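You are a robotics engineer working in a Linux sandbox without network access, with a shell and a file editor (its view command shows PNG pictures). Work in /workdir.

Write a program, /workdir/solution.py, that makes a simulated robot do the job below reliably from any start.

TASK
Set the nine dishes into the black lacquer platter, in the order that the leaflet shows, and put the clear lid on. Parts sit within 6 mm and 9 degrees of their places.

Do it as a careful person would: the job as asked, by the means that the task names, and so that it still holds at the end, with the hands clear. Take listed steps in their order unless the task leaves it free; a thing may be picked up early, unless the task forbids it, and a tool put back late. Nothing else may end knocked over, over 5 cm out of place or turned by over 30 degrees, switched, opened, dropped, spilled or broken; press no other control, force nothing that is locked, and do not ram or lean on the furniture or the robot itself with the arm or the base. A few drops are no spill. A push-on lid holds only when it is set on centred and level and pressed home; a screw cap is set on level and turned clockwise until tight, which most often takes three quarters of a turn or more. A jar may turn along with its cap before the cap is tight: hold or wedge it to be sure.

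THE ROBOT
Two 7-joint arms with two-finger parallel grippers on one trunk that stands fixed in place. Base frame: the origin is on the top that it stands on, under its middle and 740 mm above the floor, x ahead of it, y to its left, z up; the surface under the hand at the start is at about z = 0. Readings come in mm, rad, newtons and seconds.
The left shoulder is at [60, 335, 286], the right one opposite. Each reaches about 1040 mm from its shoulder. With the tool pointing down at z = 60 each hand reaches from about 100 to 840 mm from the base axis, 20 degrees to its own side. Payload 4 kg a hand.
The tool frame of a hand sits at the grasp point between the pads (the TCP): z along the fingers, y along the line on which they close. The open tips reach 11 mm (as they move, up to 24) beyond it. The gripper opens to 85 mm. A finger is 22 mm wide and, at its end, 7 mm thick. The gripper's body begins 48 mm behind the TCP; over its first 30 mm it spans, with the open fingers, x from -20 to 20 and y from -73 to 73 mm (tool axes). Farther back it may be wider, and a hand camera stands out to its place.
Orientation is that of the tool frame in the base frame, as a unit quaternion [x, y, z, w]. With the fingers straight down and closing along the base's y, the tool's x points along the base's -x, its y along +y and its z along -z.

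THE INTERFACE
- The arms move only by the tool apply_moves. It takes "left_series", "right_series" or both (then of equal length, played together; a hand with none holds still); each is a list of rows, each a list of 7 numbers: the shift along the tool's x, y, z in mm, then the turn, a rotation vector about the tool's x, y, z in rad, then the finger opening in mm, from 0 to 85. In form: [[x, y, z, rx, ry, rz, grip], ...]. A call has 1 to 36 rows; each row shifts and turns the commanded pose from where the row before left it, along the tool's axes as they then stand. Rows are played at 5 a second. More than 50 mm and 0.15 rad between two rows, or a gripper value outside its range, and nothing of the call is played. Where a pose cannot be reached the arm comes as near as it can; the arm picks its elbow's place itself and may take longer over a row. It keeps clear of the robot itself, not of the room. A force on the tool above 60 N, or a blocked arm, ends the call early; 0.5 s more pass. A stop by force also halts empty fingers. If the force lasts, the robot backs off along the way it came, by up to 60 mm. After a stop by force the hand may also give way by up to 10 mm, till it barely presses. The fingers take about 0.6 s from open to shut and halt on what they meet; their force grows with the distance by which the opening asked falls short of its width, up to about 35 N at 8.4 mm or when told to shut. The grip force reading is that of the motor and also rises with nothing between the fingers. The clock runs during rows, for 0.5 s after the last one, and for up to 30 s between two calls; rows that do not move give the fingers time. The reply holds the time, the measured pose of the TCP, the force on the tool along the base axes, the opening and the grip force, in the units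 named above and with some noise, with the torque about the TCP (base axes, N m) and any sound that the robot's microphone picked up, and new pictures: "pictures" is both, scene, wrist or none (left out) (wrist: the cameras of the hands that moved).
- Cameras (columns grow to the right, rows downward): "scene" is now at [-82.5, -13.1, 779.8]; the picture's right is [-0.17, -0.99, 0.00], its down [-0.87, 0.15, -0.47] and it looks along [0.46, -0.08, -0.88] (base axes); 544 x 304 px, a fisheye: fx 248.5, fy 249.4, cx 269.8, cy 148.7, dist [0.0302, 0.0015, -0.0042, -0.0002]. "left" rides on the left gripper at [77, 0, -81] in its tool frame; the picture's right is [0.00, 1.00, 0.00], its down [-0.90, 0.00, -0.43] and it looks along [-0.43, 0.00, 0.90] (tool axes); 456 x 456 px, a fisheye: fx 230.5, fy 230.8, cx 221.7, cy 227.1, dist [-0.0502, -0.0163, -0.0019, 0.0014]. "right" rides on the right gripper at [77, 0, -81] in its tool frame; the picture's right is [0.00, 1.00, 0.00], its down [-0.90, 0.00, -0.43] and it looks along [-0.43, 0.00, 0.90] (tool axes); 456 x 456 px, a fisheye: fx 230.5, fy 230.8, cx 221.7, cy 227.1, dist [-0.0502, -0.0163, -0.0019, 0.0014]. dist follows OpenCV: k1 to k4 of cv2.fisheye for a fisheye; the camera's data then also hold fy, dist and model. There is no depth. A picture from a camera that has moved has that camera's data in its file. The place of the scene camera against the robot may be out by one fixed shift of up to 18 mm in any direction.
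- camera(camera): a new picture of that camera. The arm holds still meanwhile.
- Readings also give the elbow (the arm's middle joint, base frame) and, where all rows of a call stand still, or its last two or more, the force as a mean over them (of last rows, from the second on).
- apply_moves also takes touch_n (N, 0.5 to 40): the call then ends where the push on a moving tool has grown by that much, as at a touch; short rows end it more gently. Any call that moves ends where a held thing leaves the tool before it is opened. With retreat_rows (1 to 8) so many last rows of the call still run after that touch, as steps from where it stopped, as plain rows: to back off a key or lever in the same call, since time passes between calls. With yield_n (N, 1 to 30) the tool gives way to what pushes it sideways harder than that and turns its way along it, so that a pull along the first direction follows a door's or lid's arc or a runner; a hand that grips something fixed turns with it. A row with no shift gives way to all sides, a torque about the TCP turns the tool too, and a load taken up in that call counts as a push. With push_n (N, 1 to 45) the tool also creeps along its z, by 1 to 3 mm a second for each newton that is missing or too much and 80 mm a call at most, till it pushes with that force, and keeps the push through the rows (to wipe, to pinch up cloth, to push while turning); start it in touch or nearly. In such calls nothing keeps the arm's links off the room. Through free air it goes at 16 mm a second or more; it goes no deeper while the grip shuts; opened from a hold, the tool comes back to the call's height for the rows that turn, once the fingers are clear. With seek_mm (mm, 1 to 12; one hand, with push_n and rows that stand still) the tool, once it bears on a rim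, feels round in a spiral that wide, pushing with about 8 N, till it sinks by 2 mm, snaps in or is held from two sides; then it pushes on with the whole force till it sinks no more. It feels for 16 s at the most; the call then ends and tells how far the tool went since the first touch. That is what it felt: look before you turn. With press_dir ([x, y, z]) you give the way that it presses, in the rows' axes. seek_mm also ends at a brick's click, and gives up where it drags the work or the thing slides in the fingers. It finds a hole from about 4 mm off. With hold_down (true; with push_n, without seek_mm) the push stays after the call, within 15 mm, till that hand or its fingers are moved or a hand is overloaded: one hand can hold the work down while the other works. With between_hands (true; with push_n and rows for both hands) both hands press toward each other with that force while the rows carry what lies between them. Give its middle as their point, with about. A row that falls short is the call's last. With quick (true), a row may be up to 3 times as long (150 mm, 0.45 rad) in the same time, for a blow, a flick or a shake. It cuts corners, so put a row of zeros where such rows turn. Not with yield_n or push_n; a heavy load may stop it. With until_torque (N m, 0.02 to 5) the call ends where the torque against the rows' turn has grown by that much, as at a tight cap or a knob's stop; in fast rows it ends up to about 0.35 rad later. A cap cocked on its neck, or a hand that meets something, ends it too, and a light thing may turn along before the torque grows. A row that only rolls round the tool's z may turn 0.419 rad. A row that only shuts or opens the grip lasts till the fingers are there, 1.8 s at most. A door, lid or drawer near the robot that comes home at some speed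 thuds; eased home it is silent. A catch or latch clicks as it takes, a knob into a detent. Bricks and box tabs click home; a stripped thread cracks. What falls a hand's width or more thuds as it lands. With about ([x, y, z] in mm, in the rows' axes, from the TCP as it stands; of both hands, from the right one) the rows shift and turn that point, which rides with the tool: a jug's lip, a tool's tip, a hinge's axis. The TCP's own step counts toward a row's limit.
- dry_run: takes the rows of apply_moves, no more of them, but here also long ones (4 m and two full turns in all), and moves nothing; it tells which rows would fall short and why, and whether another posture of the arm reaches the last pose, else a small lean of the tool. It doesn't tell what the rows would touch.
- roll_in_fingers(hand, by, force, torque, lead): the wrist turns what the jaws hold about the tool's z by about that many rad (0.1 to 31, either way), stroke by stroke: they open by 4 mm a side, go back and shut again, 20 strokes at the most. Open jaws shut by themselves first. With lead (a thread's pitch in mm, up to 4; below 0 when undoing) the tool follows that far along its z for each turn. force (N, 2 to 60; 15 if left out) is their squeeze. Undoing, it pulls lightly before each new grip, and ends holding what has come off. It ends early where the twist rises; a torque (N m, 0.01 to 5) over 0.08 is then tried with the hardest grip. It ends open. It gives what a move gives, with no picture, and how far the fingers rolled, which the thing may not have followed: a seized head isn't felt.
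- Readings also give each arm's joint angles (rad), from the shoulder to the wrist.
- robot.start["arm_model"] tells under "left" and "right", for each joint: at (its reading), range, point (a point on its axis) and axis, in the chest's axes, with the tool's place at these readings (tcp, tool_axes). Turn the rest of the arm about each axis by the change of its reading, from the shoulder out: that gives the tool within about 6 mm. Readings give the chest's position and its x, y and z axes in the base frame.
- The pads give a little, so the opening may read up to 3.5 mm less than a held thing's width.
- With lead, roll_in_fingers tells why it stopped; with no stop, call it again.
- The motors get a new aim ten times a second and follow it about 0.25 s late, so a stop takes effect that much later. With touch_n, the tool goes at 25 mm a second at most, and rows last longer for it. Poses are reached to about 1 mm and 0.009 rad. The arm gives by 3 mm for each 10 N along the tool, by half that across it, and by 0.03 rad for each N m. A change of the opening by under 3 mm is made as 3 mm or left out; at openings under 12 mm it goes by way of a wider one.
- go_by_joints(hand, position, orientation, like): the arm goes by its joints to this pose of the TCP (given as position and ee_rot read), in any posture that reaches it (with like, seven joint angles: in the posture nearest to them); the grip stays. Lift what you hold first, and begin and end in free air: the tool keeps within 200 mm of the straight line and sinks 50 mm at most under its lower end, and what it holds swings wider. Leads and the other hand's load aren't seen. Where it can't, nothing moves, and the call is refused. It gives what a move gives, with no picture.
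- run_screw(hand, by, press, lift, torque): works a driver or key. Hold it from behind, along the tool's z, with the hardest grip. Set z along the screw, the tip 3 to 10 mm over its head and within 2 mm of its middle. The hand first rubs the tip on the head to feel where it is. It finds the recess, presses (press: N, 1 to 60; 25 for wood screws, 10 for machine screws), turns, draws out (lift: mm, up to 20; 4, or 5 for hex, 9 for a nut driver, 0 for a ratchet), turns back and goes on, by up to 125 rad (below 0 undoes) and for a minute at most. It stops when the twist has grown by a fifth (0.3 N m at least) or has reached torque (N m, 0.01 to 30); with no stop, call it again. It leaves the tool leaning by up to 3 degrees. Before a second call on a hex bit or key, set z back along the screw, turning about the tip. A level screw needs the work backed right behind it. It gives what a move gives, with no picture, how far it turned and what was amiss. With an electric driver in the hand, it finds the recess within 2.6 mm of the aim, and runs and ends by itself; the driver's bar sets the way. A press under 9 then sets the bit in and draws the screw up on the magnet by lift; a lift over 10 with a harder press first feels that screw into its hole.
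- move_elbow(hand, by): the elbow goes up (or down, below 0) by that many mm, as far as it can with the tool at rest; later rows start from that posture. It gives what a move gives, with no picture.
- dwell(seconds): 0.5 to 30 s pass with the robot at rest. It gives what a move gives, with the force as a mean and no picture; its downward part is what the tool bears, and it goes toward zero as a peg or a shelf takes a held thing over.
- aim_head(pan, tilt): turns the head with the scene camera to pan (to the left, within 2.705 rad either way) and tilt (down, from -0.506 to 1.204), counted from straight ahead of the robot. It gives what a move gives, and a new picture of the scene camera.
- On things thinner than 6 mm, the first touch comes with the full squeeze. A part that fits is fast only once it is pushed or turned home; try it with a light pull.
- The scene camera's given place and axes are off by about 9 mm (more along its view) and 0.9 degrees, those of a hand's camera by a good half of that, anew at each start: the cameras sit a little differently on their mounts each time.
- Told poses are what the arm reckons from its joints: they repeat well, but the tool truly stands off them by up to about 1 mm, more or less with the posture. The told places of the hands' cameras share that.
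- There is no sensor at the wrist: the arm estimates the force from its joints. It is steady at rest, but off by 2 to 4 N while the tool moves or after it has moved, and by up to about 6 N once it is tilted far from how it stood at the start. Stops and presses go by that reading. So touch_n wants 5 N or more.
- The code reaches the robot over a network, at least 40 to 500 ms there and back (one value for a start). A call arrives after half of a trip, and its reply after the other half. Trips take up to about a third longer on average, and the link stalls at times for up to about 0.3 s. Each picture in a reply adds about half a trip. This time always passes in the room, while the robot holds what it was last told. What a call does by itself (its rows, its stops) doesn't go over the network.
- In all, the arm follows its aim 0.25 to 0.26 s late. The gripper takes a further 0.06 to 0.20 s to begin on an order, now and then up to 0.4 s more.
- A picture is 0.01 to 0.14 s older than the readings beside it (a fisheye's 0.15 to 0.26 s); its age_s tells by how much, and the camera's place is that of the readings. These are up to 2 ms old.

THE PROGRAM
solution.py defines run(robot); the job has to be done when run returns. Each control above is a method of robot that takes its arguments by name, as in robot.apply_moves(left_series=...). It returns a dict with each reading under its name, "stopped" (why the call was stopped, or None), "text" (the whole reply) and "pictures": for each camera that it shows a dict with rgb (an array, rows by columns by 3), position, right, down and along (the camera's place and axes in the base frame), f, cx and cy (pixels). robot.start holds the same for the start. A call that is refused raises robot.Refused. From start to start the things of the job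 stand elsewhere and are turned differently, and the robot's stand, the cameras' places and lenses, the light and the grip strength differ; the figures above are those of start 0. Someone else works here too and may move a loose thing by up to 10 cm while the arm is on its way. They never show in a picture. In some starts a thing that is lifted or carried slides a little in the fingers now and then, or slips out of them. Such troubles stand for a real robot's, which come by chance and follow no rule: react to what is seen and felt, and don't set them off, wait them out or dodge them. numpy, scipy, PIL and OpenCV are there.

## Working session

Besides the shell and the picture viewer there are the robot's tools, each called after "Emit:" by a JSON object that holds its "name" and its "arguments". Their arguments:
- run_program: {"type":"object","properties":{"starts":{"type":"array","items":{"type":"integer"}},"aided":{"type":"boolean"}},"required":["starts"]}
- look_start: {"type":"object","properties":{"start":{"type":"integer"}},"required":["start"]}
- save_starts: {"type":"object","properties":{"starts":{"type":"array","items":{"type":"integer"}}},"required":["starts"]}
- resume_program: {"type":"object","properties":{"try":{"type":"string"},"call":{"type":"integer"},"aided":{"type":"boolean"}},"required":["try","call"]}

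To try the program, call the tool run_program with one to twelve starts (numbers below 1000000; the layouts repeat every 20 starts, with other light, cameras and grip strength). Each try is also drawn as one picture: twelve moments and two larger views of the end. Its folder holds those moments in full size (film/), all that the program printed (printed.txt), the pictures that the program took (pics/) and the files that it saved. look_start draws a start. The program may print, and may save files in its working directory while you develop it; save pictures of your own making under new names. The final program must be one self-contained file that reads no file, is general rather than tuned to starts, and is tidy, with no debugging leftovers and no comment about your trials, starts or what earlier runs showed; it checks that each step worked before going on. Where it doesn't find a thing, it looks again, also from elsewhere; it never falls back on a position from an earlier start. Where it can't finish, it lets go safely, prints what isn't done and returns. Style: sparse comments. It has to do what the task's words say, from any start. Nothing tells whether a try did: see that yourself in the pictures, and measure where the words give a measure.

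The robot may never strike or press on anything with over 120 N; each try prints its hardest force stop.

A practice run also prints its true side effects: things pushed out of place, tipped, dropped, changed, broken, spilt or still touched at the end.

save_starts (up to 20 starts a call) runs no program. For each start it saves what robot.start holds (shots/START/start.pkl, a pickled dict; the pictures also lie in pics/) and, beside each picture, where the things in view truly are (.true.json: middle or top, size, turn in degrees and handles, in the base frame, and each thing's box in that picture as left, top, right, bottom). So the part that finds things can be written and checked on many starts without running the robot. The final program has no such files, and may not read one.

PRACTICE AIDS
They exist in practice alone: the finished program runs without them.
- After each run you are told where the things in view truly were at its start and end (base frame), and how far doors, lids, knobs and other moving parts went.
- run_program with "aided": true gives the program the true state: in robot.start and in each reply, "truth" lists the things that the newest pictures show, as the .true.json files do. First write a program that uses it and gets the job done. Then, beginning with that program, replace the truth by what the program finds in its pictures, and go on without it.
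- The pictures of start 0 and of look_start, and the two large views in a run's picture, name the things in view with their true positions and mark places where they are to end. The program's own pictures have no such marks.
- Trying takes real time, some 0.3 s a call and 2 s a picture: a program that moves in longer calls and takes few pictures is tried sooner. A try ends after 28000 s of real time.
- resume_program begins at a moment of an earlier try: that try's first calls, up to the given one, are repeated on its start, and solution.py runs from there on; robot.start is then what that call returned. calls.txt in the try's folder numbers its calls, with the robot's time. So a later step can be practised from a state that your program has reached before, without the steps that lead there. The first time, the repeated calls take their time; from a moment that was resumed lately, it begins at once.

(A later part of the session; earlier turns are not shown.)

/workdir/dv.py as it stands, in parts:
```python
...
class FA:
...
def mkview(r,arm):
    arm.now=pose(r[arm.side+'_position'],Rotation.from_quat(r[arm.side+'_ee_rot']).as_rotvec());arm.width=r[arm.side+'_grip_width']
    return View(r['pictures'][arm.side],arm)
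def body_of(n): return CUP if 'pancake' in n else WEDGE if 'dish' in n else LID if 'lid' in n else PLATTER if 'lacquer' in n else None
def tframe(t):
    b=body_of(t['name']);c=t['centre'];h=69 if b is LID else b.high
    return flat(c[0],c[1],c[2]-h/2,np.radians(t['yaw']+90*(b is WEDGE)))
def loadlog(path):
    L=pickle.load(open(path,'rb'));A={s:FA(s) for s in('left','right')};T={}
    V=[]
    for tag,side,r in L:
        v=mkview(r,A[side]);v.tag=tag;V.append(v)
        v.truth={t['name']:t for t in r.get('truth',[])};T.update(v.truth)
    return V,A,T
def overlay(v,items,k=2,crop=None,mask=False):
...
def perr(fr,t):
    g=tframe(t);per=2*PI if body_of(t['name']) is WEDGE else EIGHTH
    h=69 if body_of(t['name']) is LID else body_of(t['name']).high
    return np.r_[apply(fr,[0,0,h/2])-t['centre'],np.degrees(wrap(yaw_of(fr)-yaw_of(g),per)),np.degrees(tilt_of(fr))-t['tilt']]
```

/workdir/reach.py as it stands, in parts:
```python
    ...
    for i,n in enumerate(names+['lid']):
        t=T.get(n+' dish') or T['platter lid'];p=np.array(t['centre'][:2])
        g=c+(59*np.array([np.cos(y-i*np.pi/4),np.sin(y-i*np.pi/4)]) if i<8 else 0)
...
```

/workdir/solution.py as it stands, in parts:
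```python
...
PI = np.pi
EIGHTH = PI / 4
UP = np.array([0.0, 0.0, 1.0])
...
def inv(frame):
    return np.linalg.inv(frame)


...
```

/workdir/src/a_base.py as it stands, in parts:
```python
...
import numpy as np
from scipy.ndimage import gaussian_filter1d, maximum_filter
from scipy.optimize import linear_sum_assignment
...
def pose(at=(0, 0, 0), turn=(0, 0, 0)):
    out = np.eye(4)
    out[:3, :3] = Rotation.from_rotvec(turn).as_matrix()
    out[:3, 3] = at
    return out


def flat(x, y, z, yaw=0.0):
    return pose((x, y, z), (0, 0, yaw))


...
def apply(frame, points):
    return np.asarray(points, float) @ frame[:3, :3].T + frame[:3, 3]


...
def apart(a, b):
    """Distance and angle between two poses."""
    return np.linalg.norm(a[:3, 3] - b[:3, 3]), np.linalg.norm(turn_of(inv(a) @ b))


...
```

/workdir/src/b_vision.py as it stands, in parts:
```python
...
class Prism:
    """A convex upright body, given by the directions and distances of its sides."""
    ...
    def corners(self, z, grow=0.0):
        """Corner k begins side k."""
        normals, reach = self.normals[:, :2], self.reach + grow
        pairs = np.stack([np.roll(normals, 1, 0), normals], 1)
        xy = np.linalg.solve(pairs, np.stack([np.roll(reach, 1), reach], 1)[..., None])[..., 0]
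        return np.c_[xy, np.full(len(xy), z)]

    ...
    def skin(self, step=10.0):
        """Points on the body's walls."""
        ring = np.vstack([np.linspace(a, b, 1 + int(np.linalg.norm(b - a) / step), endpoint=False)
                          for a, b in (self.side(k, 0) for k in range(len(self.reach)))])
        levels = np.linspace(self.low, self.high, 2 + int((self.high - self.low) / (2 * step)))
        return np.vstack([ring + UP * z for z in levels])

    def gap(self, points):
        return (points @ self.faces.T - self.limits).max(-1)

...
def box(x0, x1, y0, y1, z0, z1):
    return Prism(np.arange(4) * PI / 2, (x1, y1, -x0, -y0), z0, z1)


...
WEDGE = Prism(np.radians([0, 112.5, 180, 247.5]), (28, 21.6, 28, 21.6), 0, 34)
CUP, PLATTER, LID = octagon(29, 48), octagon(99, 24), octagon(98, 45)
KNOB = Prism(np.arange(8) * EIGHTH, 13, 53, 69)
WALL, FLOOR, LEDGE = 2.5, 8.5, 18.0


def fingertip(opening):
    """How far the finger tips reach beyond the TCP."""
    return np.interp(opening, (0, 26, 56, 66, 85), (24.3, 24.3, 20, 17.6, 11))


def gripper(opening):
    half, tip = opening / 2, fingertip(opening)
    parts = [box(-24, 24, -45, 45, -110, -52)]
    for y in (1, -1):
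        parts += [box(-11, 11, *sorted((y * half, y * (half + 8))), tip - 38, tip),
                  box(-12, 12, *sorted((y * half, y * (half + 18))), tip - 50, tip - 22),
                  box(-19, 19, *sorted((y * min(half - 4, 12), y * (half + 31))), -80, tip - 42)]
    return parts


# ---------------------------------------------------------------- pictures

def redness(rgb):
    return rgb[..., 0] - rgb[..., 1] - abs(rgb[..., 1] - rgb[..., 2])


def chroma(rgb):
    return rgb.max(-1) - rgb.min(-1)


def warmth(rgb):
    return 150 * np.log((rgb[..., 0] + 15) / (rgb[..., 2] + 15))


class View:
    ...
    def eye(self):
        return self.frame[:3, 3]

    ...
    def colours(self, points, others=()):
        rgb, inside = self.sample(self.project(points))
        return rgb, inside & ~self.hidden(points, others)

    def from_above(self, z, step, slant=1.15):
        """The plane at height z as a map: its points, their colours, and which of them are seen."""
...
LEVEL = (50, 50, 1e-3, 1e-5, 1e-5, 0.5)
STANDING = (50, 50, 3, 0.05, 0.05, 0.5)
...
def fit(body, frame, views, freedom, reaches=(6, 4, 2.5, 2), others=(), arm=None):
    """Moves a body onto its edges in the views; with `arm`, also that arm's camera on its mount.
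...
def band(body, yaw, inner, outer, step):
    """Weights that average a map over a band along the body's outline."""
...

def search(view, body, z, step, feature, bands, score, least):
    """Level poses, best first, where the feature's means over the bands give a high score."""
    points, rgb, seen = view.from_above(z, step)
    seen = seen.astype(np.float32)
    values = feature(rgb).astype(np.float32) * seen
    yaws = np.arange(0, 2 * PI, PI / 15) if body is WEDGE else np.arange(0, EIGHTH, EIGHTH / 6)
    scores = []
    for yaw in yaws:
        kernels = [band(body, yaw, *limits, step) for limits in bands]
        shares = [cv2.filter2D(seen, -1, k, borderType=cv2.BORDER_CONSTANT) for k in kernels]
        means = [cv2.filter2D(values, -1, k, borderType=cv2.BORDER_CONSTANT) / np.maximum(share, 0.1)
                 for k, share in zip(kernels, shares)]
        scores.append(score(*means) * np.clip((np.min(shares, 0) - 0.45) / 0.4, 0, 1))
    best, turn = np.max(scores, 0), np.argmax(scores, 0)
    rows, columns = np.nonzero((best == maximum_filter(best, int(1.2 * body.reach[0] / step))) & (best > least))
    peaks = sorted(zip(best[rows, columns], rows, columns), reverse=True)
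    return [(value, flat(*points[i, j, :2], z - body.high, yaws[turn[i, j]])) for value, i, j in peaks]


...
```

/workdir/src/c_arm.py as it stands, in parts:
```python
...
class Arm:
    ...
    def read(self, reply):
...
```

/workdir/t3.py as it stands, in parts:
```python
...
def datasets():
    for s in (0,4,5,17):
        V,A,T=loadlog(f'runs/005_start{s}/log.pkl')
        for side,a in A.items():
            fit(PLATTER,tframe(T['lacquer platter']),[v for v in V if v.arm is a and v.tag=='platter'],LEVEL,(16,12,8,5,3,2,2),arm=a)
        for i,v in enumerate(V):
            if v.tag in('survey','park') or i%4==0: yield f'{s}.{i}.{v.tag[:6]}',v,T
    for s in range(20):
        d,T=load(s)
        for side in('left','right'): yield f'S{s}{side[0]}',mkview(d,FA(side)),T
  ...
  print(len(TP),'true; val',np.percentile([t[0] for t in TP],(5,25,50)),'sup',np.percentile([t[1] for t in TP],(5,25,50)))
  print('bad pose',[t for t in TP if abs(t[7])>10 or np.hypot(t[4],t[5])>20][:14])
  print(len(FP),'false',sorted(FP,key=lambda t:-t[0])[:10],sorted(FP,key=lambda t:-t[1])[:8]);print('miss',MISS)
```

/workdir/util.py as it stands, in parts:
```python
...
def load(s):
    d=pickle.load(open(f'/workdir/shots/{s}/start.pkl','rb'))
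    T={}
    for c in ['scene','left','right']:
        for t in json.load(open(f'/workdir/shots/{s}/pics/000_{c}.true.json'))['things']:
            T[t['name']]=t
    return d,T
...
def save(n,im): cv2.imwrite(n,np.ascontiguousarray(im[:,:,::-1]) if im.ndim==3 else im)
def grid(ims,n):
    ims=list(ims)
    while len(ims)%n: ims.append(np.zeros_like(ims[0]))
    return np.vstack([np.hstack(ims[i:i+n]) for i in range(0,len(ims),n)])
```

```bash
cd /workdir; cat > t4.py <<'E'
from t3 import *
import collections
C=collections.defaultdict(list)
for tag,v,T in datasets():
    for n,t in T.items():
        if 'dish' not in n: continue
        b=body_of(n);f=tframe(t)
        _,seen=v.colours(apply(f,b.corners(b.high,5)))
        if not seen.all() or np.hypot(*(f[:2,3]-v.eye[:2]))>1.1*(v.eye[2]-38): continue
        f,sup=fit(b,f,[v],STANDING,(8,6,4,3,2,2))
        if sup<.7: continue
        P=np.vstack([np.linspace(p,(0,0,b.high),6) for p in b.corners(b.high,-9)])
        rgb,seen=v.colours(apply(f,P[None]));c=np.median(rgb[seen],0)
        w=np.median(v.rgb[(v.rgb[...,1]>150)&(v.rgb[...,1]<200)],0)
        C[n].append([*c,np.log(c[0]/c[1]),np.log(c[2]/c[1]),np.log(c.max()/170),np.log(w[0]/w[1]),np.log(w[2]/w[1])])
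for n,c in C.items():
    c=np.array(c);print(n[:9].ljust(9),len(c),np.median(c,0)[:6],'min',c.min(0)[3:6],'max',c.max(0)[3:6])
c=np.vstack(list(C.values()));print(c[:,6:].min(0),np.median(c[:,6:],0),c[:,6:].max(0))
pickle.dump(dict(C),open('colours.pkl','wb'))
E
python t4.py
```

```text
mushroom  34 [61.55 58.54 57.55  0.04  0.   -1.01] min [-0.07 -0.07 -1.33] max [ 0.13  0.09 -0.43]
red cabba 39 [122.44  85.26 150.92   0.35   0.57  -0.12] min [ 0.15  0.28 -0.3 ] max [ 0.52  0.72 -0.01]
cucumber  26 [129.38 160.98 104.27  -0.22  -0.45  -0.05] min [-0.31 -0.74 -0.25] max [-0.15 -0.27  0.11]
carrot di 15 [194.91 123.37  72.95   0.43  -0.49   0.14] min [ 0.28 -0.81  0.02] max [ 0.52 -0.22  0.21]
beef dish 30 [100.74  71.7   61.47   0.32  -0.18  -0.52] min [ 0.2  -0.29 -0.78] max [ 0.42 -0.08 -0.34]
egg yolk  17 [210.43 193.71 102.22   0.07  -0.65   0.21] min [ 0.01 -0.82  0.12] max [ 0.12 -0.39  0.32]
egg white 20 [206.48 206.97 203.21   0.    -0.02   0.2 ] min [-0.05 -0.05  0.07] max [0.02 0.02 0.37]
pancake d 26 [214.69 209.23 197.41   0.03  -0.05   0.23] min [-0.01 -0.12  0.13] max [ 0.06 -0.01  0.36]
pickled r 22 [210.83 158.91 181.22   0.29   0.13   0.22] min [0.21 0.08 0.13] max [0.34 0.18 0.32]
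[ 0.02 -0.25] [ 0.07 -0.15] [ 0.14 -0.06]
```

```bash
cd /workdir; python - <<'E'
s=open('src/b_vision.py').read()
i=s.index('def search(view, body')
s=s[:i]+'''def search(view, body, z, step, feature, bands, score, least, most):
    """Level poses, best first, where the feature's means over the bands give a high score."""
    points, rgb, seen = view.from_above(z, step)
    seen = seen.astype(np.float32)
    values = feature(rgb).astype(np.float32) * seen
    yaws = np.arange(0, 2 * PI, PI / 15) if body is WEDGE else np.arange(0, EIGHTH, EIGHTH / 6)
    scores = []
    for yaw in yaws:
        kernels = [band(body, yaw, *limits, step) for limits in bands]
        shares = [cv2.filter2D(seen, -1, k, borderType=cv2.BORDER_CONSTANT) for k in kernels]
        means = [cv2.filter2D(values, -1, k, borderType=cv2.BORDER_CONSTANT) / np.maximum(share, 0.1)
                 for k, share in zip(kernels, shares)]
        scores.append(score(*means) * np.clip((np.min(shares, 0) - 0.45) / 0.4, 0, 1))
    scores = np.array(scores)
    near = int(1.2 * body.reach[0] / step)
    peaks = (scores == maximum_filter(scores, (7, near, near), mode="wrap")) & (scores > least)
    best = np.argwhere(peaks)[np.argsort(-scores[peaks])[:most]]
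    return [flat(*points[i, j, :2], z - body.high, yaws[k]) for k, i, j in best]


def distance(a, b):
    """Between two poses, seen from above."""
    return np.linalg.norm(a[:2, 3] - b[:2, 3])


def distinct(sightings, spacing):
    """The best of sightings (quality, name, pose) that stand apart."""
    kept = []
    for sighting in sorted(sightings, key=lambda s: -s[0]):
        if all(distance(sighting[2], other[2]) > spacing for other in kept):
            kept.append(sighting)
    return kept


def tint(rgb):
    red, green, blue = np.asarray(rgb) + 1.0
    return np.log([red / green, blue / green, max(red, green, blue)]) / (0.07, 0.15, 0.2)


def food_in(view, body, frame):
    """The food in a dish and how far its colour is from that food's."""
    spots = np.linspace(body.corners(body.high, -9), UP * body.high, 6, endpoint=False)
    rgb, seen = view.colours(apply(frame, spots))
    colour = tint(np.median(rgb[seen] if seen.any() else rgb[0], 0))
    return min((np.linalg.norm(colour - tint(FOODS[name])), name) for name in FOODS if BODIES[name] is body)[::-1]


def find_dishes(view):
    sightings = []
    for body, most in ((WEDGE, 45), (CUP, 5)):
        for guess in search(view, body, body.high + 4, 2.0, lambda rgb: redness(rgb).clip(-5, 60),
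                            [(-14, -6), (-3, 0.5), (5, 12)],
                            lambda food, rim, out: rim - 0.5 * food - 0.7 * out, 9, most):
            frame, support = fit(body, guess, [view], STANDING, (6, 4, 2.5, 2))
            name, off = food_in(view, body, frame)
            if support > 0.5 and off < 4 and -12 < frame[2, 3] < 25:
                sightings.append((support - 0.04 * off, name, frame))
    return distinct(sightings, 36)


def find_platter(view):
    fits = [fit(PLATTER, guess, [view], STANDING, (8, 5, 3, 2))
            for guess in search(view, PLATTER, 22, 3.0, lambda rgb: chroma(rgb).clip(max=50),
                                [(-40, -16), (-10, -2), (5, 20)],
                                lambda floor, rim, out: np.minimum(floor, out) - rim, 7, 3)]
    return [(support, "platter", frame) for frame, support in fits
            if support > 0.65 and rim_colour(view, frame).max() < 110]


def rim_colour(view, frame):
    rgb, seen = view.colours(apply(frame, PLATTER.corners(21, -6)[None]))
    return np.median(rgb[seen] if seen.any() else rgb[0], 0)


def knob_contrast(view, frame):
    """How much paler than its surroundings the place of the lid's knob is."""
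    rgb, seen = view.colours(apply(frame, [KNOB.corners(KNOB.high, grow) for grow in (-7, 16)]))
    return np.median(warmth(rgb[1]) - warmth(rgb[0])) if seen[0].all() else 0.0


def find_lid(view):
    def paler(rgb):
        return (warmth(rgb) - cv2.GaussianBlur(warmth(rgb), (0, 0), 4)).clip(-4, 4)

    sightings = []
    for guess in search(view, LID, 47, 3.0, paler, [(-9, -1), (1, 9)], lambda glass, out: out - glass, 2, 8):
        frame, support = fit(LID, guess, [view], STANDING, (8, 5, 3, 2))
        if support > 0.55 and knob_contrast(view, frame) > 8:
            sightings.append((support, "lid", frame))
    return distinct(sightings, 100)
'''
s=s.replace('''WALL, FLOOR, LEDGE = 2.5, 8.5, 18.0
''','''WALL, FLOOR, LEDGE = 2.5, 8.5, 18.0

# The leaflet's order: clockwise from the far side, then the middle.
FOODS = {"carrot": (195, 123, 73), "cucumber": (129, 161, 104), "egg white": (206, 207, 203),
         "beef": (101, 72, 61), "pickled radish": (211, 159, 181), "egg yolk": (210, 194, 102),
         "mushroom": (64, 61, 60), "red cabbage": (122, 85, 151), "pancake": (215, 209, 197)}
BODIES = {**dict.fromkeys(FOODS, WEDGE), "pancake": CUP, "platter": PLATTER, "lid": LID}
''')
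open('src/b_vision.py','w').write(s)
E
cat > t5.py <<'E'
from t3 import *
def tname(n): return {'lacquer platter':'platter','platter lid':'lid'}.get(n,n.replace(' dish',''))
what=sys.argv[1];TP=[];FP=[];MISS=[]
for tag,v,T in datasets():
    c=find_dishes(v) if what=='d' else find_platter(v) if what=='p' else find_lid(v)
    tt={tname(n):t for n,t in T.items() if tname(n) in (FOODS if what=='d' else ['platter'] if what=='p' else ['lid'])};hit=set()
    for q,n,f in c:
        if n in tt and np.hypot(*(f[:2,3]-tt[n]['centre'][:2]))<30: hit.add(n);TP.append((round(float(q),2),tag,n[:8],*perr(f,tt[n])[:4].round().tolist()))
        else: FP.append((round(float(q),2),tag,n,*f[:3,3].round().tolist()))
    for n,t in tt.items():
        body=BODIES[n];P=apply(tframe(t),body.corners(body.high,10));_,seen=v.colours(P)
        if n not in hit and seen.all() and np.hypot(*(t['centre'][:2]-v.eye[:2]))<.9*(v.eye[2]-38): MISS.append((tag,n))
print(what,len(TP),'true; q',np.percentile([t[0] for t in TP],(5,25,50)))
B=[t for t in TP if abs(t[6])>10 or np.hypot(t[3],t[4])>20];print(len(B),'bad pose',sorted(B)[::-1][:8])
print(len(FP),'false',sorted(FP)[::-1][:14]);print('miss',MISS)
E
export OMP_NUM_THREADS=1 OPENBLAS_NUM_THREADS=1; time python t5.py d & python t5.py p;python t5.py l; wait
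```

```text
p 52 true; q [0.91 1.   1.  ]
0 bad pose []
0 false []
miss []
l 30 true; q [0.65 0.82 0.93]
1 bad pose [(0.62, 'S8r', 'lid', 16.0, -13.0, -10.0, -1.0)]
4 false [(0.7, 'S2r', 'lid', 254.0, -38.0, 0.0), (0.66, 'S15l', 'lid', 342.0, 14.0, -7.0), (0.61, 'S4r', 'lid', 271.0, 47.0, 7.0), (0.57, 'S9r', 'lid', 262.0, 72.0, 6.0)]
miss [('17.4.survey', 'lid'), ('S1r', 'lid')]
d 301 true; q [0.56 0.73 0.85]
21 bad pose [(0.99, 'S16r', 'pancake', -3.0, -1.0, -3.0, 12.0), (0.85, 'S17r', 'pancake', 9.0, -1.0, 4.0, -13.0), (0.84, '5.25.survey', 'egg yolk', 3.0, -10.0, 4.0, 113.0), (0.83, '5.3.survey', 'egg whit', -4.0, 2.0, 4.0, 113.0), (0.82, '0.4.survey', 'pickled ', 6.0, -9.0, -4.0, 115.0), (0.81, 'S15l', 'egg whit', -6.0, -4.0, -3.0, 115.0), (0.79, '4.0.park', 'red cabb', -7.0, -5.0, -4.0, 112.0), (0.77, 'S4l', 'pickled ', -1.0, -8.0, -4.0, -114.0)]
40 false [(0.9, 'S15l', 'pickled radish', 325.0, 399.0, 5.0), (0.9, '4.20.red ca', 'pickled radish', 330.0, 225.0, 7.0), (0.79, '4.3.survey', 'pickled radish', 330.0, 222.0, 3.0), (0.79, '4.22.park', 'pickled radish', 353.0, 358.0, 4.0), (0.67, 'S6l', 'pickled radish', 363.0, 78.0, 4.0), (0.67, 'S1l', 'pickled radish', 358.0, 472.0, 1.0), (0.62, '17.38.park', 'egg white', 306.0, -804.0, 5.0), (0.62, '0.22.survey', 'egg white', 314.0, -707.0, 4.0), (0.6, 'S1r', 'beef', 253.0, -261.0, 4.0), (0.59, 'S5r', 'beef', 426.0, -771.0, 4.0), (0.55, '5.40.park', 'egg white', 274.0, -854.0, 4.0), (0.55, '5.40.park', 'beef', 259.0, -494.0, 4.0), (0.55, '17.23.survey', 'egg white', 309.0, -586.0, 4.0), (0.55, '17.1.park', 'egg white', 312.0, -798.0, 4.0)]
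miss [('0.22.survey', 'pickled radish'), ('4.3.survey', 'carrot'), ('4.22.park', 'red cabbage'), ('S1l', 'red cabbage'), ('S6l', 'red cabbage'), ('S11r', 'pickled radish'), ('S15l', 'red cabbage'), ('S19r', 'cucumber')]
real	3m2.349s
user	3m1.823s
sys	0m0.403s
```

```bash
cd /workdir; cat > t6.py <<'E'
from t3 import *
W={'S15l':'red cabbage','4.20.red ca':'carrot','4.3.survey':'carrot','4.22.park':'red cabbage','S6l':'red cabbage','S1l':'red cabbage','5.25.survey':'egg yolk','5.3.survey':'egg white','0.22.survey':'pickled radish','S11r':'pickled radish','S19r':'cucumber','S16r':'pancake'}
ims=[]
for tag,v,T in datasets():
    if tag in W:
        t=T[W[tag]+' dish'];b=body_of(t['name']);f,sup=fit(b,tframe(t),[v],STANDING,(8,6,4,3,2,2))
        spots = np.linspace(b.corners(b.high, -9), UP * b.high, 6, endpoint=False)
        print(tag,W[tag],round(sup,2),np.median(v.colours(apply(f,spots))[0].reshape(-1,3),0))
        ims.append(overlay(v,[(b,f)],4,36))
save('v/b.png',grid(ims,6))
E
python t6.py
```

```text
0.22.survey pickled radish 0.79 [210.98 160.24 182.93]
4.3.survey carrot 0.93 [194.35 147.27 118.34]
4.20.red ca carrot 1.0 [206.78 154.76 121.39]
4.22.park red cabbage 0.88 [132.95 106.1  151.87]
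5.3.survey egg white 0.85 [213.95 211.19 203.52]
5.25.survey egg yolk 0.77 [204.82 185.8  104.31]
S1l red cabbage 0.71 [139.8  116.91 151.99]
S6l red cabbage 0.79 [129.04 109.93 165.31]
S11r pickled radish 0.43 [207.06 155.23 168.66]
S15l red cabbage 1.0 [132.69 110.2  161.96]
S16r pancake 0.88 [224.3  217.43 200.03]
S19r cucumber 0.71 [152.2  176.07 133.92]
```

View /workdir/v/b.png

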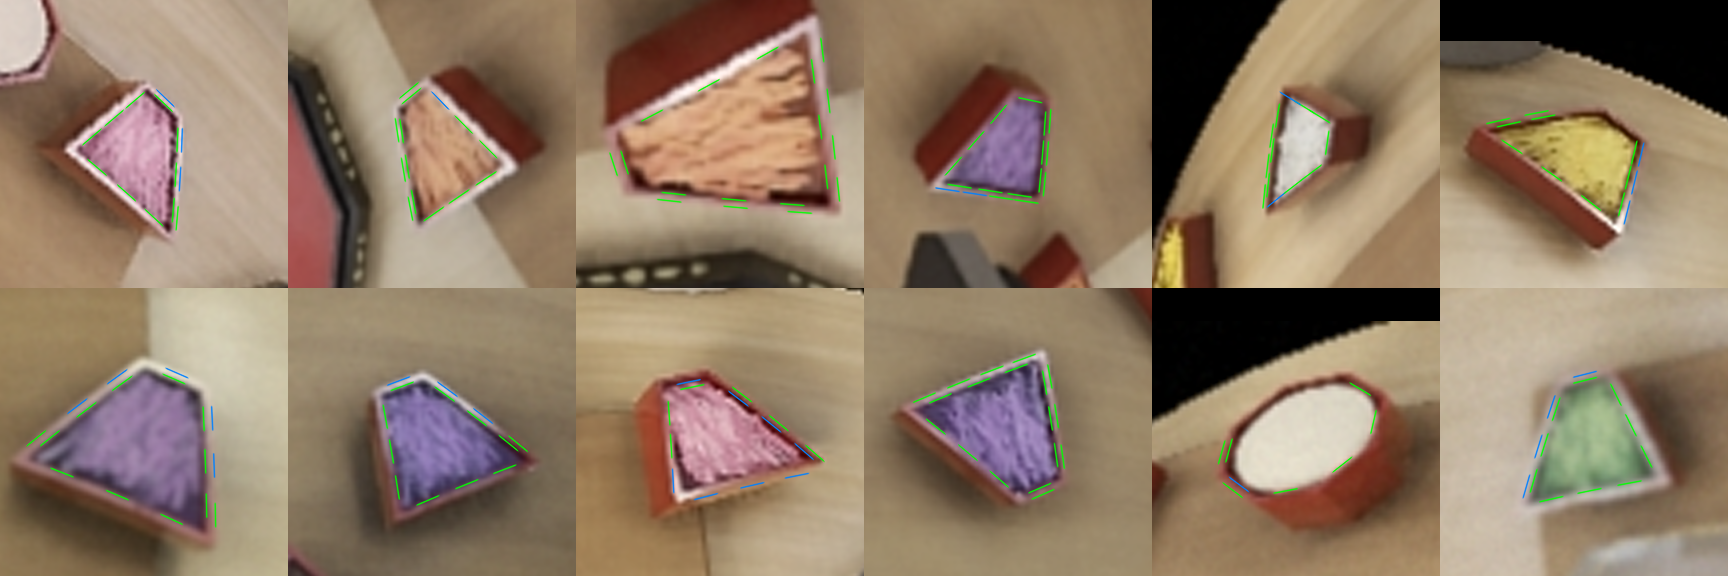

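```bash
cd /workdir; python - <<'E'
s=open('src/b_vision.py').read()
a=s.index('def tint(rgb)');b=s.index('def find_dishes')
s=s[:a]+'''def food_colour(view, body, frame):
    spots = np.linspace(body.corners(body.high, -9), UP * body.high, 6, endpoint=False)
    rgb, seen = view.colours(apply(frame, spots))
    return np.median(rgb[seen] if seen.any() else rgb[0], 0)


def unlike(colour, name):
    """How far a colour is from a food's, allowing for shade, glare and a cast."""
    known = np.array(FOODS[name], float)
    shade, glare = 0.13 * known, 0.14 * (240 - known)
    spread = np.outer(shade, shade) + np.outer(glare, glare) + np.diag((2 + 0.03 * known) ** 2)
    off = colour - known - 0.4 * glare
    return np.sqrt(off @ np.linalg.solve(spread, off))


def food_in(view, body, frame):
    colour = food_colour(view, body, frame)
    return min((unlike(colour, name), name) for name in FOODS if BODIES[name] is body)


'''+s[b:]
s=s.replace("name, off = food_in(view, body, frame)","off, name = food_in(view, body, frame)")
open('src/b_vision.py','w').write(s)
E
cat > t7.py <<'E'
from dv import *
from util import load
C=pickle.load(open('colours.pkl','rb'))
C['carrot dish']+=[[194,147,118],[207,155,121]];C['red cabbage dish']+=[[140,117,152],[133,106,152],[129,110,165]];C['cucumber dish']+=[[152,176,134]]
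for n,cs in C.items():
    n=n[:-5];o=[m for m in FOODS if m!=n and BODIES[m] is BODIES[n]]
    own=np.array([unlike(np.array(c[:3]),n) for c in cs])
    oth=[min((unlike(np.array(c[:3]),m),m) for m in o) if o else (9,'') for c in cs]
    print(n,np.median(own).round(1),own.max().round(1),min((round(x[0]-y,1),x[1]) for x,y in zip(oth,own)))
for s in range(20):
    d,T=load(s)
    L=T.get('platter leaflet');out=[]
    if L:
        F=flat(*L['centre'][:2],0,np.radians(L['yaw']));B=box(-210,210,-96.5,96.5,-1,300)
        out=sorted((round(B.gap(apply(inv(F)@tframe(t),body_of(n).skin())).min()),n[:6]) for n,t in T.items() if body_of(n))[:2]
    N=[n for n in T if body_of(n)]
    g=sorted((round(body_of(a).gap(apply(inv(tframe(T[a]))@tframe(T[b]),body_of(b).skin(3))).min()),a[:6],b[:6]) for a in N for b in N if a<b)[:3]
    print(s,len(N),L and (L['centre'][:2],L['yaw']),out,g,d['left_position'],d['right_position'])
E
python t7.py
```

```text
mushroom 1.0 2.5 (np.float64(1.4), 'egg white')
red cabbage 1.1 2.0 (np.float64(1.7), 'pickled radish')
cucumber 1.1 2.7 (np.float64(1.9), 'egg white')
carrot 1.0 1.9 (np.float64(2.1), 'egg yolk')
beef 1.0 1.9 (np.float64(1.8), 'carrot')
egg yolk 0.8 1.6 (np.float64(4.0), 'carrot')
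egg white 0.6 1.6 (np.float64(2.6), 'pickled radish')
pancake 0.7 1.5 (np.float64(7.5), '')
pickled radish 0.8 1.3 (np.float64(2.3), 'egg white')
0 11 ([635.0, -40.0], -90.0) [(49, 'beef d'), (79, 'platte')] [(17, 'egg wh', 'egg yo'), (31, 'pancak', 'pickle'), (34, 'mushro', 'red ca')] [439.0, 136.7, 323.2] [417.1, -193.0, 322.6]
1 11 ([635.0, 60.0], -90.0) [(32, 'beef d'), (34, 'platte')] [(20, 'carrot', 'lacque'), (25, 'cucumb', 'platte'), (25, 'pickle', 'platte')] [515.8, 426.5, 249.6] [374.0, -46.3, 348.5]
2 11 ([633.0, -10.0], -90.0) [(53, 'mushro'), (55, 'platte')] [(26, 'cucumb', 'platte'), (29, 'beef d', 'mushro'), (36, 'pancak', 'platte')] [441.3, 126.5, 256.2] [484.5, -246.4, 302.2]
3 11 ([618.0, 59.0], -88.0) [(41, 'beef d'), (52, 'platte')] [(26, 'beef d', 'mushro'), (33, 'cucumb', 'pancak'), (34, 'beef d', 'carrot')] [476.9, 429.2, 270.4] [374.3, -37.3, 316.3]
4 11 ([635.0, 88.0], -90.0) [(40, 'beef d'), (104, 'mushro')] [(20, 'pancak', 'pickle'), (41, 'egg wh', 'egg yo'), (43, 'carrot', 'egg yo')] [405.2, 217.5, 348.0] [441.5, -128.4, 268.0]
5 11 ([636.0, -135.0], -91.0) [(23, 'beef d'), (104, 'platte')] [(25, 'cucumb', 'pancak'), (45, 'cucumb', 'platte'), (52, 'carrot', 'lacque')] [543.2, -17.2, 321.8] [441.1, -434.7, 289.1]
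6 11 ([635.0, -240.0], -90.0) [(19, 'platte'), (41, 'beef d')] [(32, 'pickle', 'platte'), (35, 'egg wh', 'lacque'), (38, 'beef d', 'red ca')] [543.0, -2.1, 327.7] [394.8, -486.3, 301.5]
7 11 ([635.0, -40.0], -90.0) [(52, 'beef d'), (59, 'platte')] [(23, 'mushro', 'red ca'), (24, 'pancak', 'platte'), (25, 'cucumb', 'platte')] [517.1, 165.2, 241.8] [419.9, -187.5, 321.3]
8 11 ([635.0, 10.0], -90.0) [(32, 'beef d'), (34, 'platte')] [(31, 'mushro', 'red ca'), (32, 'pancak', 'platte'), (33, 'carrot', 'red ca')] [466.3, 280.3, 291.1] [447.2, -109.1, 325.9]
9 11 ([628.0, 79.0], -89.0) [(34, 'beef d'), (57, 'red ca')] [(25, 'mushro', 'red ca'), (38, 'carrot', 'egg yo'), (42, 'carrot', 'red ca')] [521.3, 267.5, 242.6] [451.3, -87.5, 277.5]
10 11 ([635.0, -40.0], -90.0) [(37, 'beef d'), (69, 'lacque')] [(25, 'carrot', 'lacque'), (25, 'pancak', 'pickle'), (27, 'beef d', 'carrot')] [433.6, 152.6, 321.7] [489.0, -237.0, 293.5]
11 11 ([635.0, -140.0], -90.0) [(26, 'beef d'), (55, 'platte')] [(23, 'cucumb', 'platte'), (24, 'mushro', 'red ca'), (31, 'pancak', 'platte')] [454.7, 63.6, 239.4] [444.5, -377.2, 286.3]
12 11 ([635.0, -40.0], -90.0) [(31, 'beef d'), (38, 'platte')] [(22, 'pancak', 'pickle'), (24, 'pancak', 'platte'), (34, 'beef d', 'carrot')] [413.5, 201.6, 303.6] [492.6, -229.5, 258.2]
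13 11 ([638.0, 8.0], -90.0) [(23, 'beef d'), (26, 'platte')] [(17, 'lacque', 'mushro'), (20, 'egg yo', 'mushro'), (23, 'egg yo', 'lacque')] [475.7, 263.0, 330.4] [491.1, -233.6, 294.6]
14 11 ([635.0, 266.0], -91.0) [(32, 'beef d'), (42, 'lacque')] [(25, 'carrot', 'egg yo'), (44, 'beef d', 'carrot'), (46, 'cucumb', 'pancak')] [467.1, 569.6, 275.7] [371.1, 62.0, 218.7]
15 11 ([636.0, 64.0], -90.0) [(26, 'beef d'), (64, 'platte')] [(29, 'carrot', 'red ca'), (34, 'cucumb', 'pancak'), (45, 'beef d', 'carrot')] [461.3, 287.5, 327.0] [427.3, -170.1, 271.3]
16 11 ([635.0, -67.0], -90.0) [(27, 'beef d'), (90, 'platte')] [(27, 'cucumb', 'platte'), (31, 'pancak', 'pickle'), (44, 'carrot', 'lacque')] [436.3, 144.1, 267.2] [482.3, -250.7, 249.3]
17 11 ([628.0, 254.0], -89.0) [(19, 'beef d'), (44, 'platte')] [(24, 'pickle', 'platte'), (33, 'egg yo', 'lacque'), (36, 'carrot', 'egg yo')] [442.4, 572.7, 258.8] [376.6, 0.3, 245.2]
18 11 ([625.0, 4.0], -92.0) [(35, 'red ca'), (48, 'beef d')] [(40, 'carrot', 'red ca'), (48, 'cucumb', 'pickle'), (48, 'lacque', 'pickle')] [405.8, 217.0, 307.6] [452.8, -80.9, 325.6]
19 11 ([632.0, 249.0], -90.0) [(48, 'lacque'), (58, 'platte')] [(23, 'cucumb', 'platte'), (42, 'pickle', 'platte'), (44, 'egg wh', 'egg yo')] [167.4, 662.5, 337.6] [376.3, 5.7, 326.8]
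```

```bash
cd /workdir; python - <<'E'
s=open('src/b_vision.py').read()
a=s.index('def gripper(opening)');b=s.index('# ---------------------------------------------------------------- pictures')
s=s[:a]+'''def gripper(opening):
    half, tip = opening / 2, fingertip(opening)
    parts = [box(-24, 24, -45, 45, -110, -55)]
    for y in (1, -1):
        parts += [box(-11, 11, *sorted((y * half, y * (half + 7.5))), tip - 38, tip),
                  box(-11, 11, *sorted((y * half, y * (half + 13))), tip - 38, tip - 26),
                  box(-19, 19, *sorted((y * (half - 2), y * (half + 31))), -80, tip - 38)]
    return parts


def hand_skin(opening):
    """Points on the gripper, its camera and the wrist, in the tool frame."""
    rest = [box(-42, 42, -42, 42, -300, -75), box(42, 100, -22, 22, -115, -68)]
    return np.vstack([part.skin(6) for part in gripper(opening)] + [part.skin(20) for part in rest])


def clearance(points, obstacles):
    return min([body.gap(apply(inv(frame), points)).min() for body, frame in obstacles] + [200.0])


'''+s[b:]
s=s.replace("from scipy","from scipy")
s+='''

def find_leaflet(views, beyond):
    """The leaflet as a ramp that rises from the near edge of the widest white area past `beyond`."""
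    x, y = np.meshgrid(np.arange(beyond, 900, 5.0), np.arange(-800, 800, 5.0))
    points = np.stack([x, y, 0 * x], -1)
    white, looks = np.zeros(x.shape), np.zeros(x.shape)
    for view in views:
        rgb, seen = view.colours(points)
        white += seen & (cv2.medianBlur(warmth(rgb).astype(np.float32), 5) < 16) & (rgb.max(-1) > 60)
        looks += seen
    paper = cv2.morphologyEx((white > 0.6 * looks).astype(np.uint8), cv2.MORPH_OPEN, np.ones((5, 5)))
    count, labels, stats, _ = cv2.connectedComponentsWithStats(paper)
    if count < 2 or stats[1:, cv2.CC_STAT_AREA].max() < 500:
        return []
    card = points[labels == 1 + np.argmax(stats[1:, cv2.CC_STAT_AREA])]
    front = np.percentile(card[:, 0], 1)
    foot = card[card[:, 0] < front + 40, 1]
    ramp = Prism(np.radians([0, 148, 270]), (200, 0, 0), -foot.max() - 5, -foot.min() + 5)
    return [(ramp, pose((front - 3, 0, 0), (PI / 2, 0, 0)))]
'''
open('src/b_vision.py','w').write(s)
E
cat > t8.py <<'E'
from dv import *
for s in (0,4,5,17):
    V,A,T=loadlog(f'runs/005_start{s}/log.pkl')
    tp=T['lacquer platter']
    rng=np.random.default_rng(s)
    for side,a in A.items():
        vs=[v for v in V if v.arm is a and v.tag=='platter']
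        fr,_=fit(PLATTER,tframe(tp),vs,LEVEL,(16,12,8,5,3,2,2),arm=a)
        good=a.mount;told=[v.told for v in vs];res=[]
        for k in range(12):
            e=pose(rng.normal(size=3)*(6,6,10),rng.normal(size=3)*.012)
            for v,t in zip(vs,told): v.told=t@good@inv(e)
            a.mount=np.eye(4)
            f,sup=fit(PLATTER,fr@flat(*rng.normal(size=2)*8,0,rng.normal()*.03),vs,LEVEL,(30,24,16,12,8,5,3,2,2),arm=a)
            res.append((round(float(apart(a.mount,e)[0]),1),round(sup,2)))
        for v,t in zip(vs,told): v.told=t
        a.mount=good
        print(res)
    L=find_leaflet([v for v in V if v.tag in('survey','park')],tp['centre'][0]+100);t=T['platter leaflet']
    print(s,L[0][1][0,3],-L[0][0].high,-L[0][0].low,'true',t['centre'][0]-96.5,t['centre'][1]-210,t['centre'][1]+210)
L=pickle.load(open('runs/004_start0/log1.pkl','rb'));a=FA('right');a.mount=pose((-1.78,5.34,-9.89),np.array([-9.2,8.32,2.49])/1000)
save('v/b.png',grid([overlay(mkview(r,a),[],1,mask=True) for t,s,r in L if t[0]=='g'][:4],4));print([t for t,s,r in L if t[0]=='g'])
E
python t8.py
```

```text
[(0.2, 0.94), (0.2, 0.93), (0.3, 0.95), (0.0, 0.93), (0.3, 0.95), (0.3, 0.95), (0.2, 0.94), (0.3, 0.95), (0.3, 0.94), (0.1, 0.93), (0.1, 0.94), (0.2, 0.95)]
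[(0.0, 0.99), (0.1, 0.99), (0.1, 0.99), (0.0, 0.99), (0.3, 0.99), (0.1, 0.99), (0.0, 0.99), (0.1, 0.99), (0.2, 0.99), (0.1, 0.99), (0.3, 0.99), (0.3, 0.99)]
0 539.0 -235.0 175.0 true 538.5 -250.0 170.0
[(0.3, 0.97), (0.2, 0.97), (0.0, 0.97), (0.1, 0.97), (0.0, 0.97), (0.2, 0.97), (0.2, 0.97), (0.2, 0.97), (0.2, 0.97), (0.2, 0.97), (0.2, 0.97), (0.2, 0.97)]
[(0.1, 1.0), (0.2, 1.0), (0.3, 1.0), (0.1, 1.0), (0.3, 1.0), (0.2, 1.0), (0.8, 1.0), (0.2, 1.0), (0.8, 1.0), (0.2, 1.0), (0.1, 1.0), (0.1, 1.0)]
4 541.0 -120.0 295.0 true 538.5 -122.0 298.0
[(0.2, 0.95), (0.1, 0.95), (0.0, 0.95), (0.1, 0.95), (0.2, 0.95), (0.1, 0.95), (0.3, 0.95), (0.1, 0.95), (0.1, 0.95), (0.2, 0.95), (0.2, 0.95), (0.0, 0.95)]
[(0.1, 1.0), (0.2, 1.0), (0.1, 1.0), (0.2, 1.0), (0.2, 1.0), (0.0, 1.0), (0.1, 1.0), (0.1, 1.0), (0.2, 1.0), (0.0, 1.0), (0.0, 1.0), (0.1, 1.0)]
5 550.0 -335.0 -115.0 true 539.5 -345.0 75.0
[(0.5, 0.99), (0.4, 0.99), (0.2, 0.99), (0.3, 0.99), (0.4, 0.99), (0.0, 0.99), (0.3, 0.99), (0.1, 0.99), (0.1, 0.99), (0.3, 0.99), (0.3, 0.99), (0.0, 0.99)]
[(0.1, 0.97), (0.2, 0.97), (0.0, 0.97), (0.0, 0.97), (0.1, 0.98), (0.4, 0.97), (0.0, 0.97), (0.2, 0.97), (0.2, 0.98), (0.2, 0.97), (0.1, 0.97), (0.1, 0.97)]
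17 539.0 90.0 460.0 true 531.5 44.0 464.0Traceback (most recent call last):
  File "/workdir/t8.py", line 22, in <module>
    save('v/b.png',grid([overlay(mkview(r,a),[],1,mask=True) for t,s,r in L if t[0]=='g'][:4],4));print([t for t,s,r in L if t[0]=='g'])
                                 ~~~~~~^^^^^
  File "/workdir/dv.py", line 8, in mkview
    arm.now=pose(r[arm.side+'_position'],Rotation.from_quat(r[arm.side+'_ee_rot']).as_rotvec());arm.width=r[arm.side+'_grip_width']
                 ~^^^^^^^^^^^^^^^^^^^^^^
KeyError: 'right_position'
```

View /workdir/v/b.png

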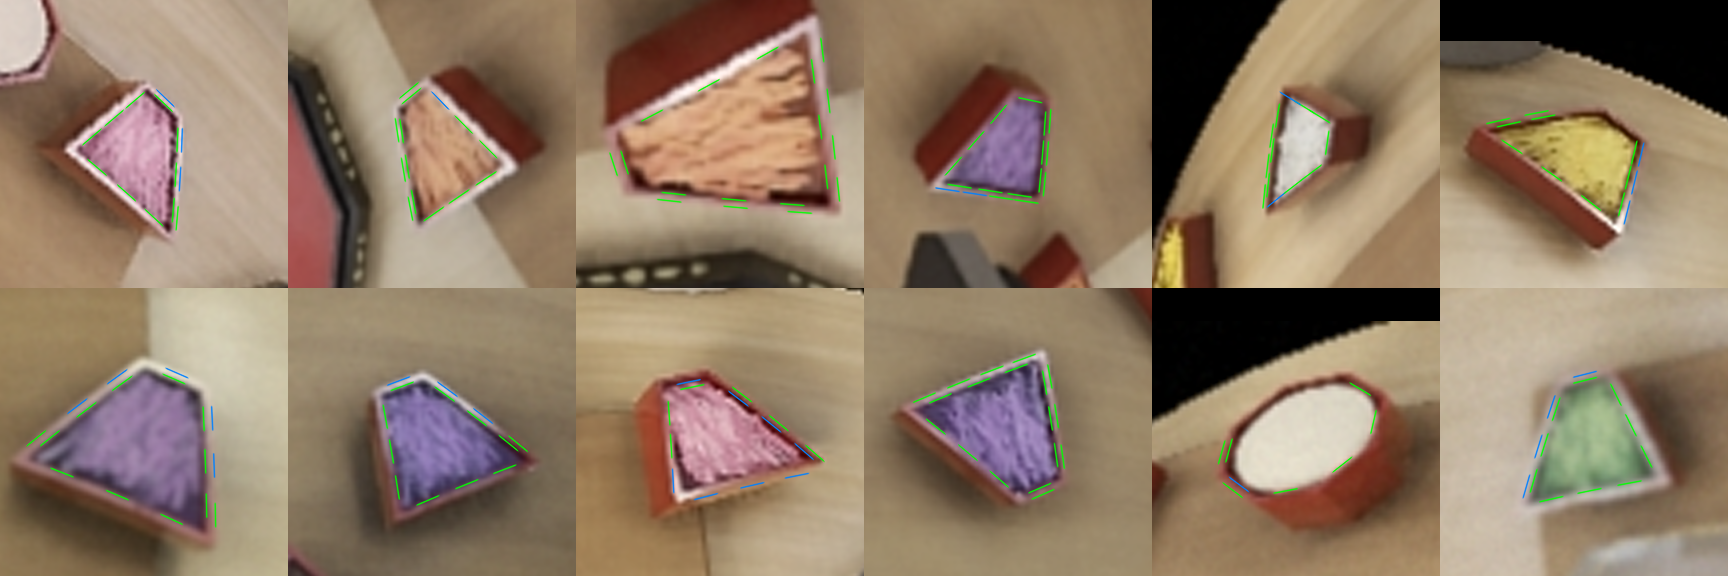

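```bash
cd /workdir; python - <<'E'
s=open('src/b_vision.py').read()
s=s.replace("""        white += seen & (cv2.medianBlur(warmth(rgb).astype(np.float32), 5) < 16) & (rgb.max(-1) > 60)
""","""        wood = np.median(warmth(view.rgb[:250][view.lit[:250]]))
        white += seen & (cv2.medianBlur(warmth(rgb).astype(np.float32), 5) < 0.5 * wood) & (rgb.max(-1) > 50)
""")
s=s.replace("""    paper = cv2.morphologyEx((white > 0.6 * looks).astype(np.uint8), cv2.MORPH_OPEN, np.ones((5, 5)))
""","""    paper = cv2.morphologyEx((white > 0.55 * looks).astype(np.uint8), cv2.MORPH_OPEN, np.ones((3, 3)))
    global PAPER; PAPER=np.hstack([white/np.maximum(looks,1),paper])
""")
open('src/b_vision.py','w').write(s)
s=open('t8.py').read()
s=s.replace("range(12)","range(0)").replace("        print(res)\n","").replace("for s in (0,4","import dv;ims=[]\nfor s in (0,4").replace("    print(s,L[0]","    ims.append((dv.PAPER*255).astype(np.uint8)[:,:,None].repeat(3,2)[:,:170]);ims[-1]=np.pad(ims[-1],((0,456-320),(0,228-ims[-1].shape[1]),(0,0)),constant_values=90)\n    print(s,L[0]")
s=s[:s.index("save('v/b")]+"print(L[5][2].keys());save('v/b.png',np.hstack(ims+[overlay(v,[],1,mask=True) for v in V[3:4]]))\n"
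open('t8.py','w').write(s)
E
python t8.py
```

```text
0 539.0 -260.0 200.0 true 538.5 -250.0 170.0
4 541.0 -130.0 305.0 true 538.5 -122.0 298.0
5 540.0 -345.0 80.0 true 539.5 -345.0 75.0
17 534.0 -365.0 465.0 true 531.5 44.0 464.0
dict_keys(['stopped', 'text', 'taken', 'truth', 'pictures'])
```

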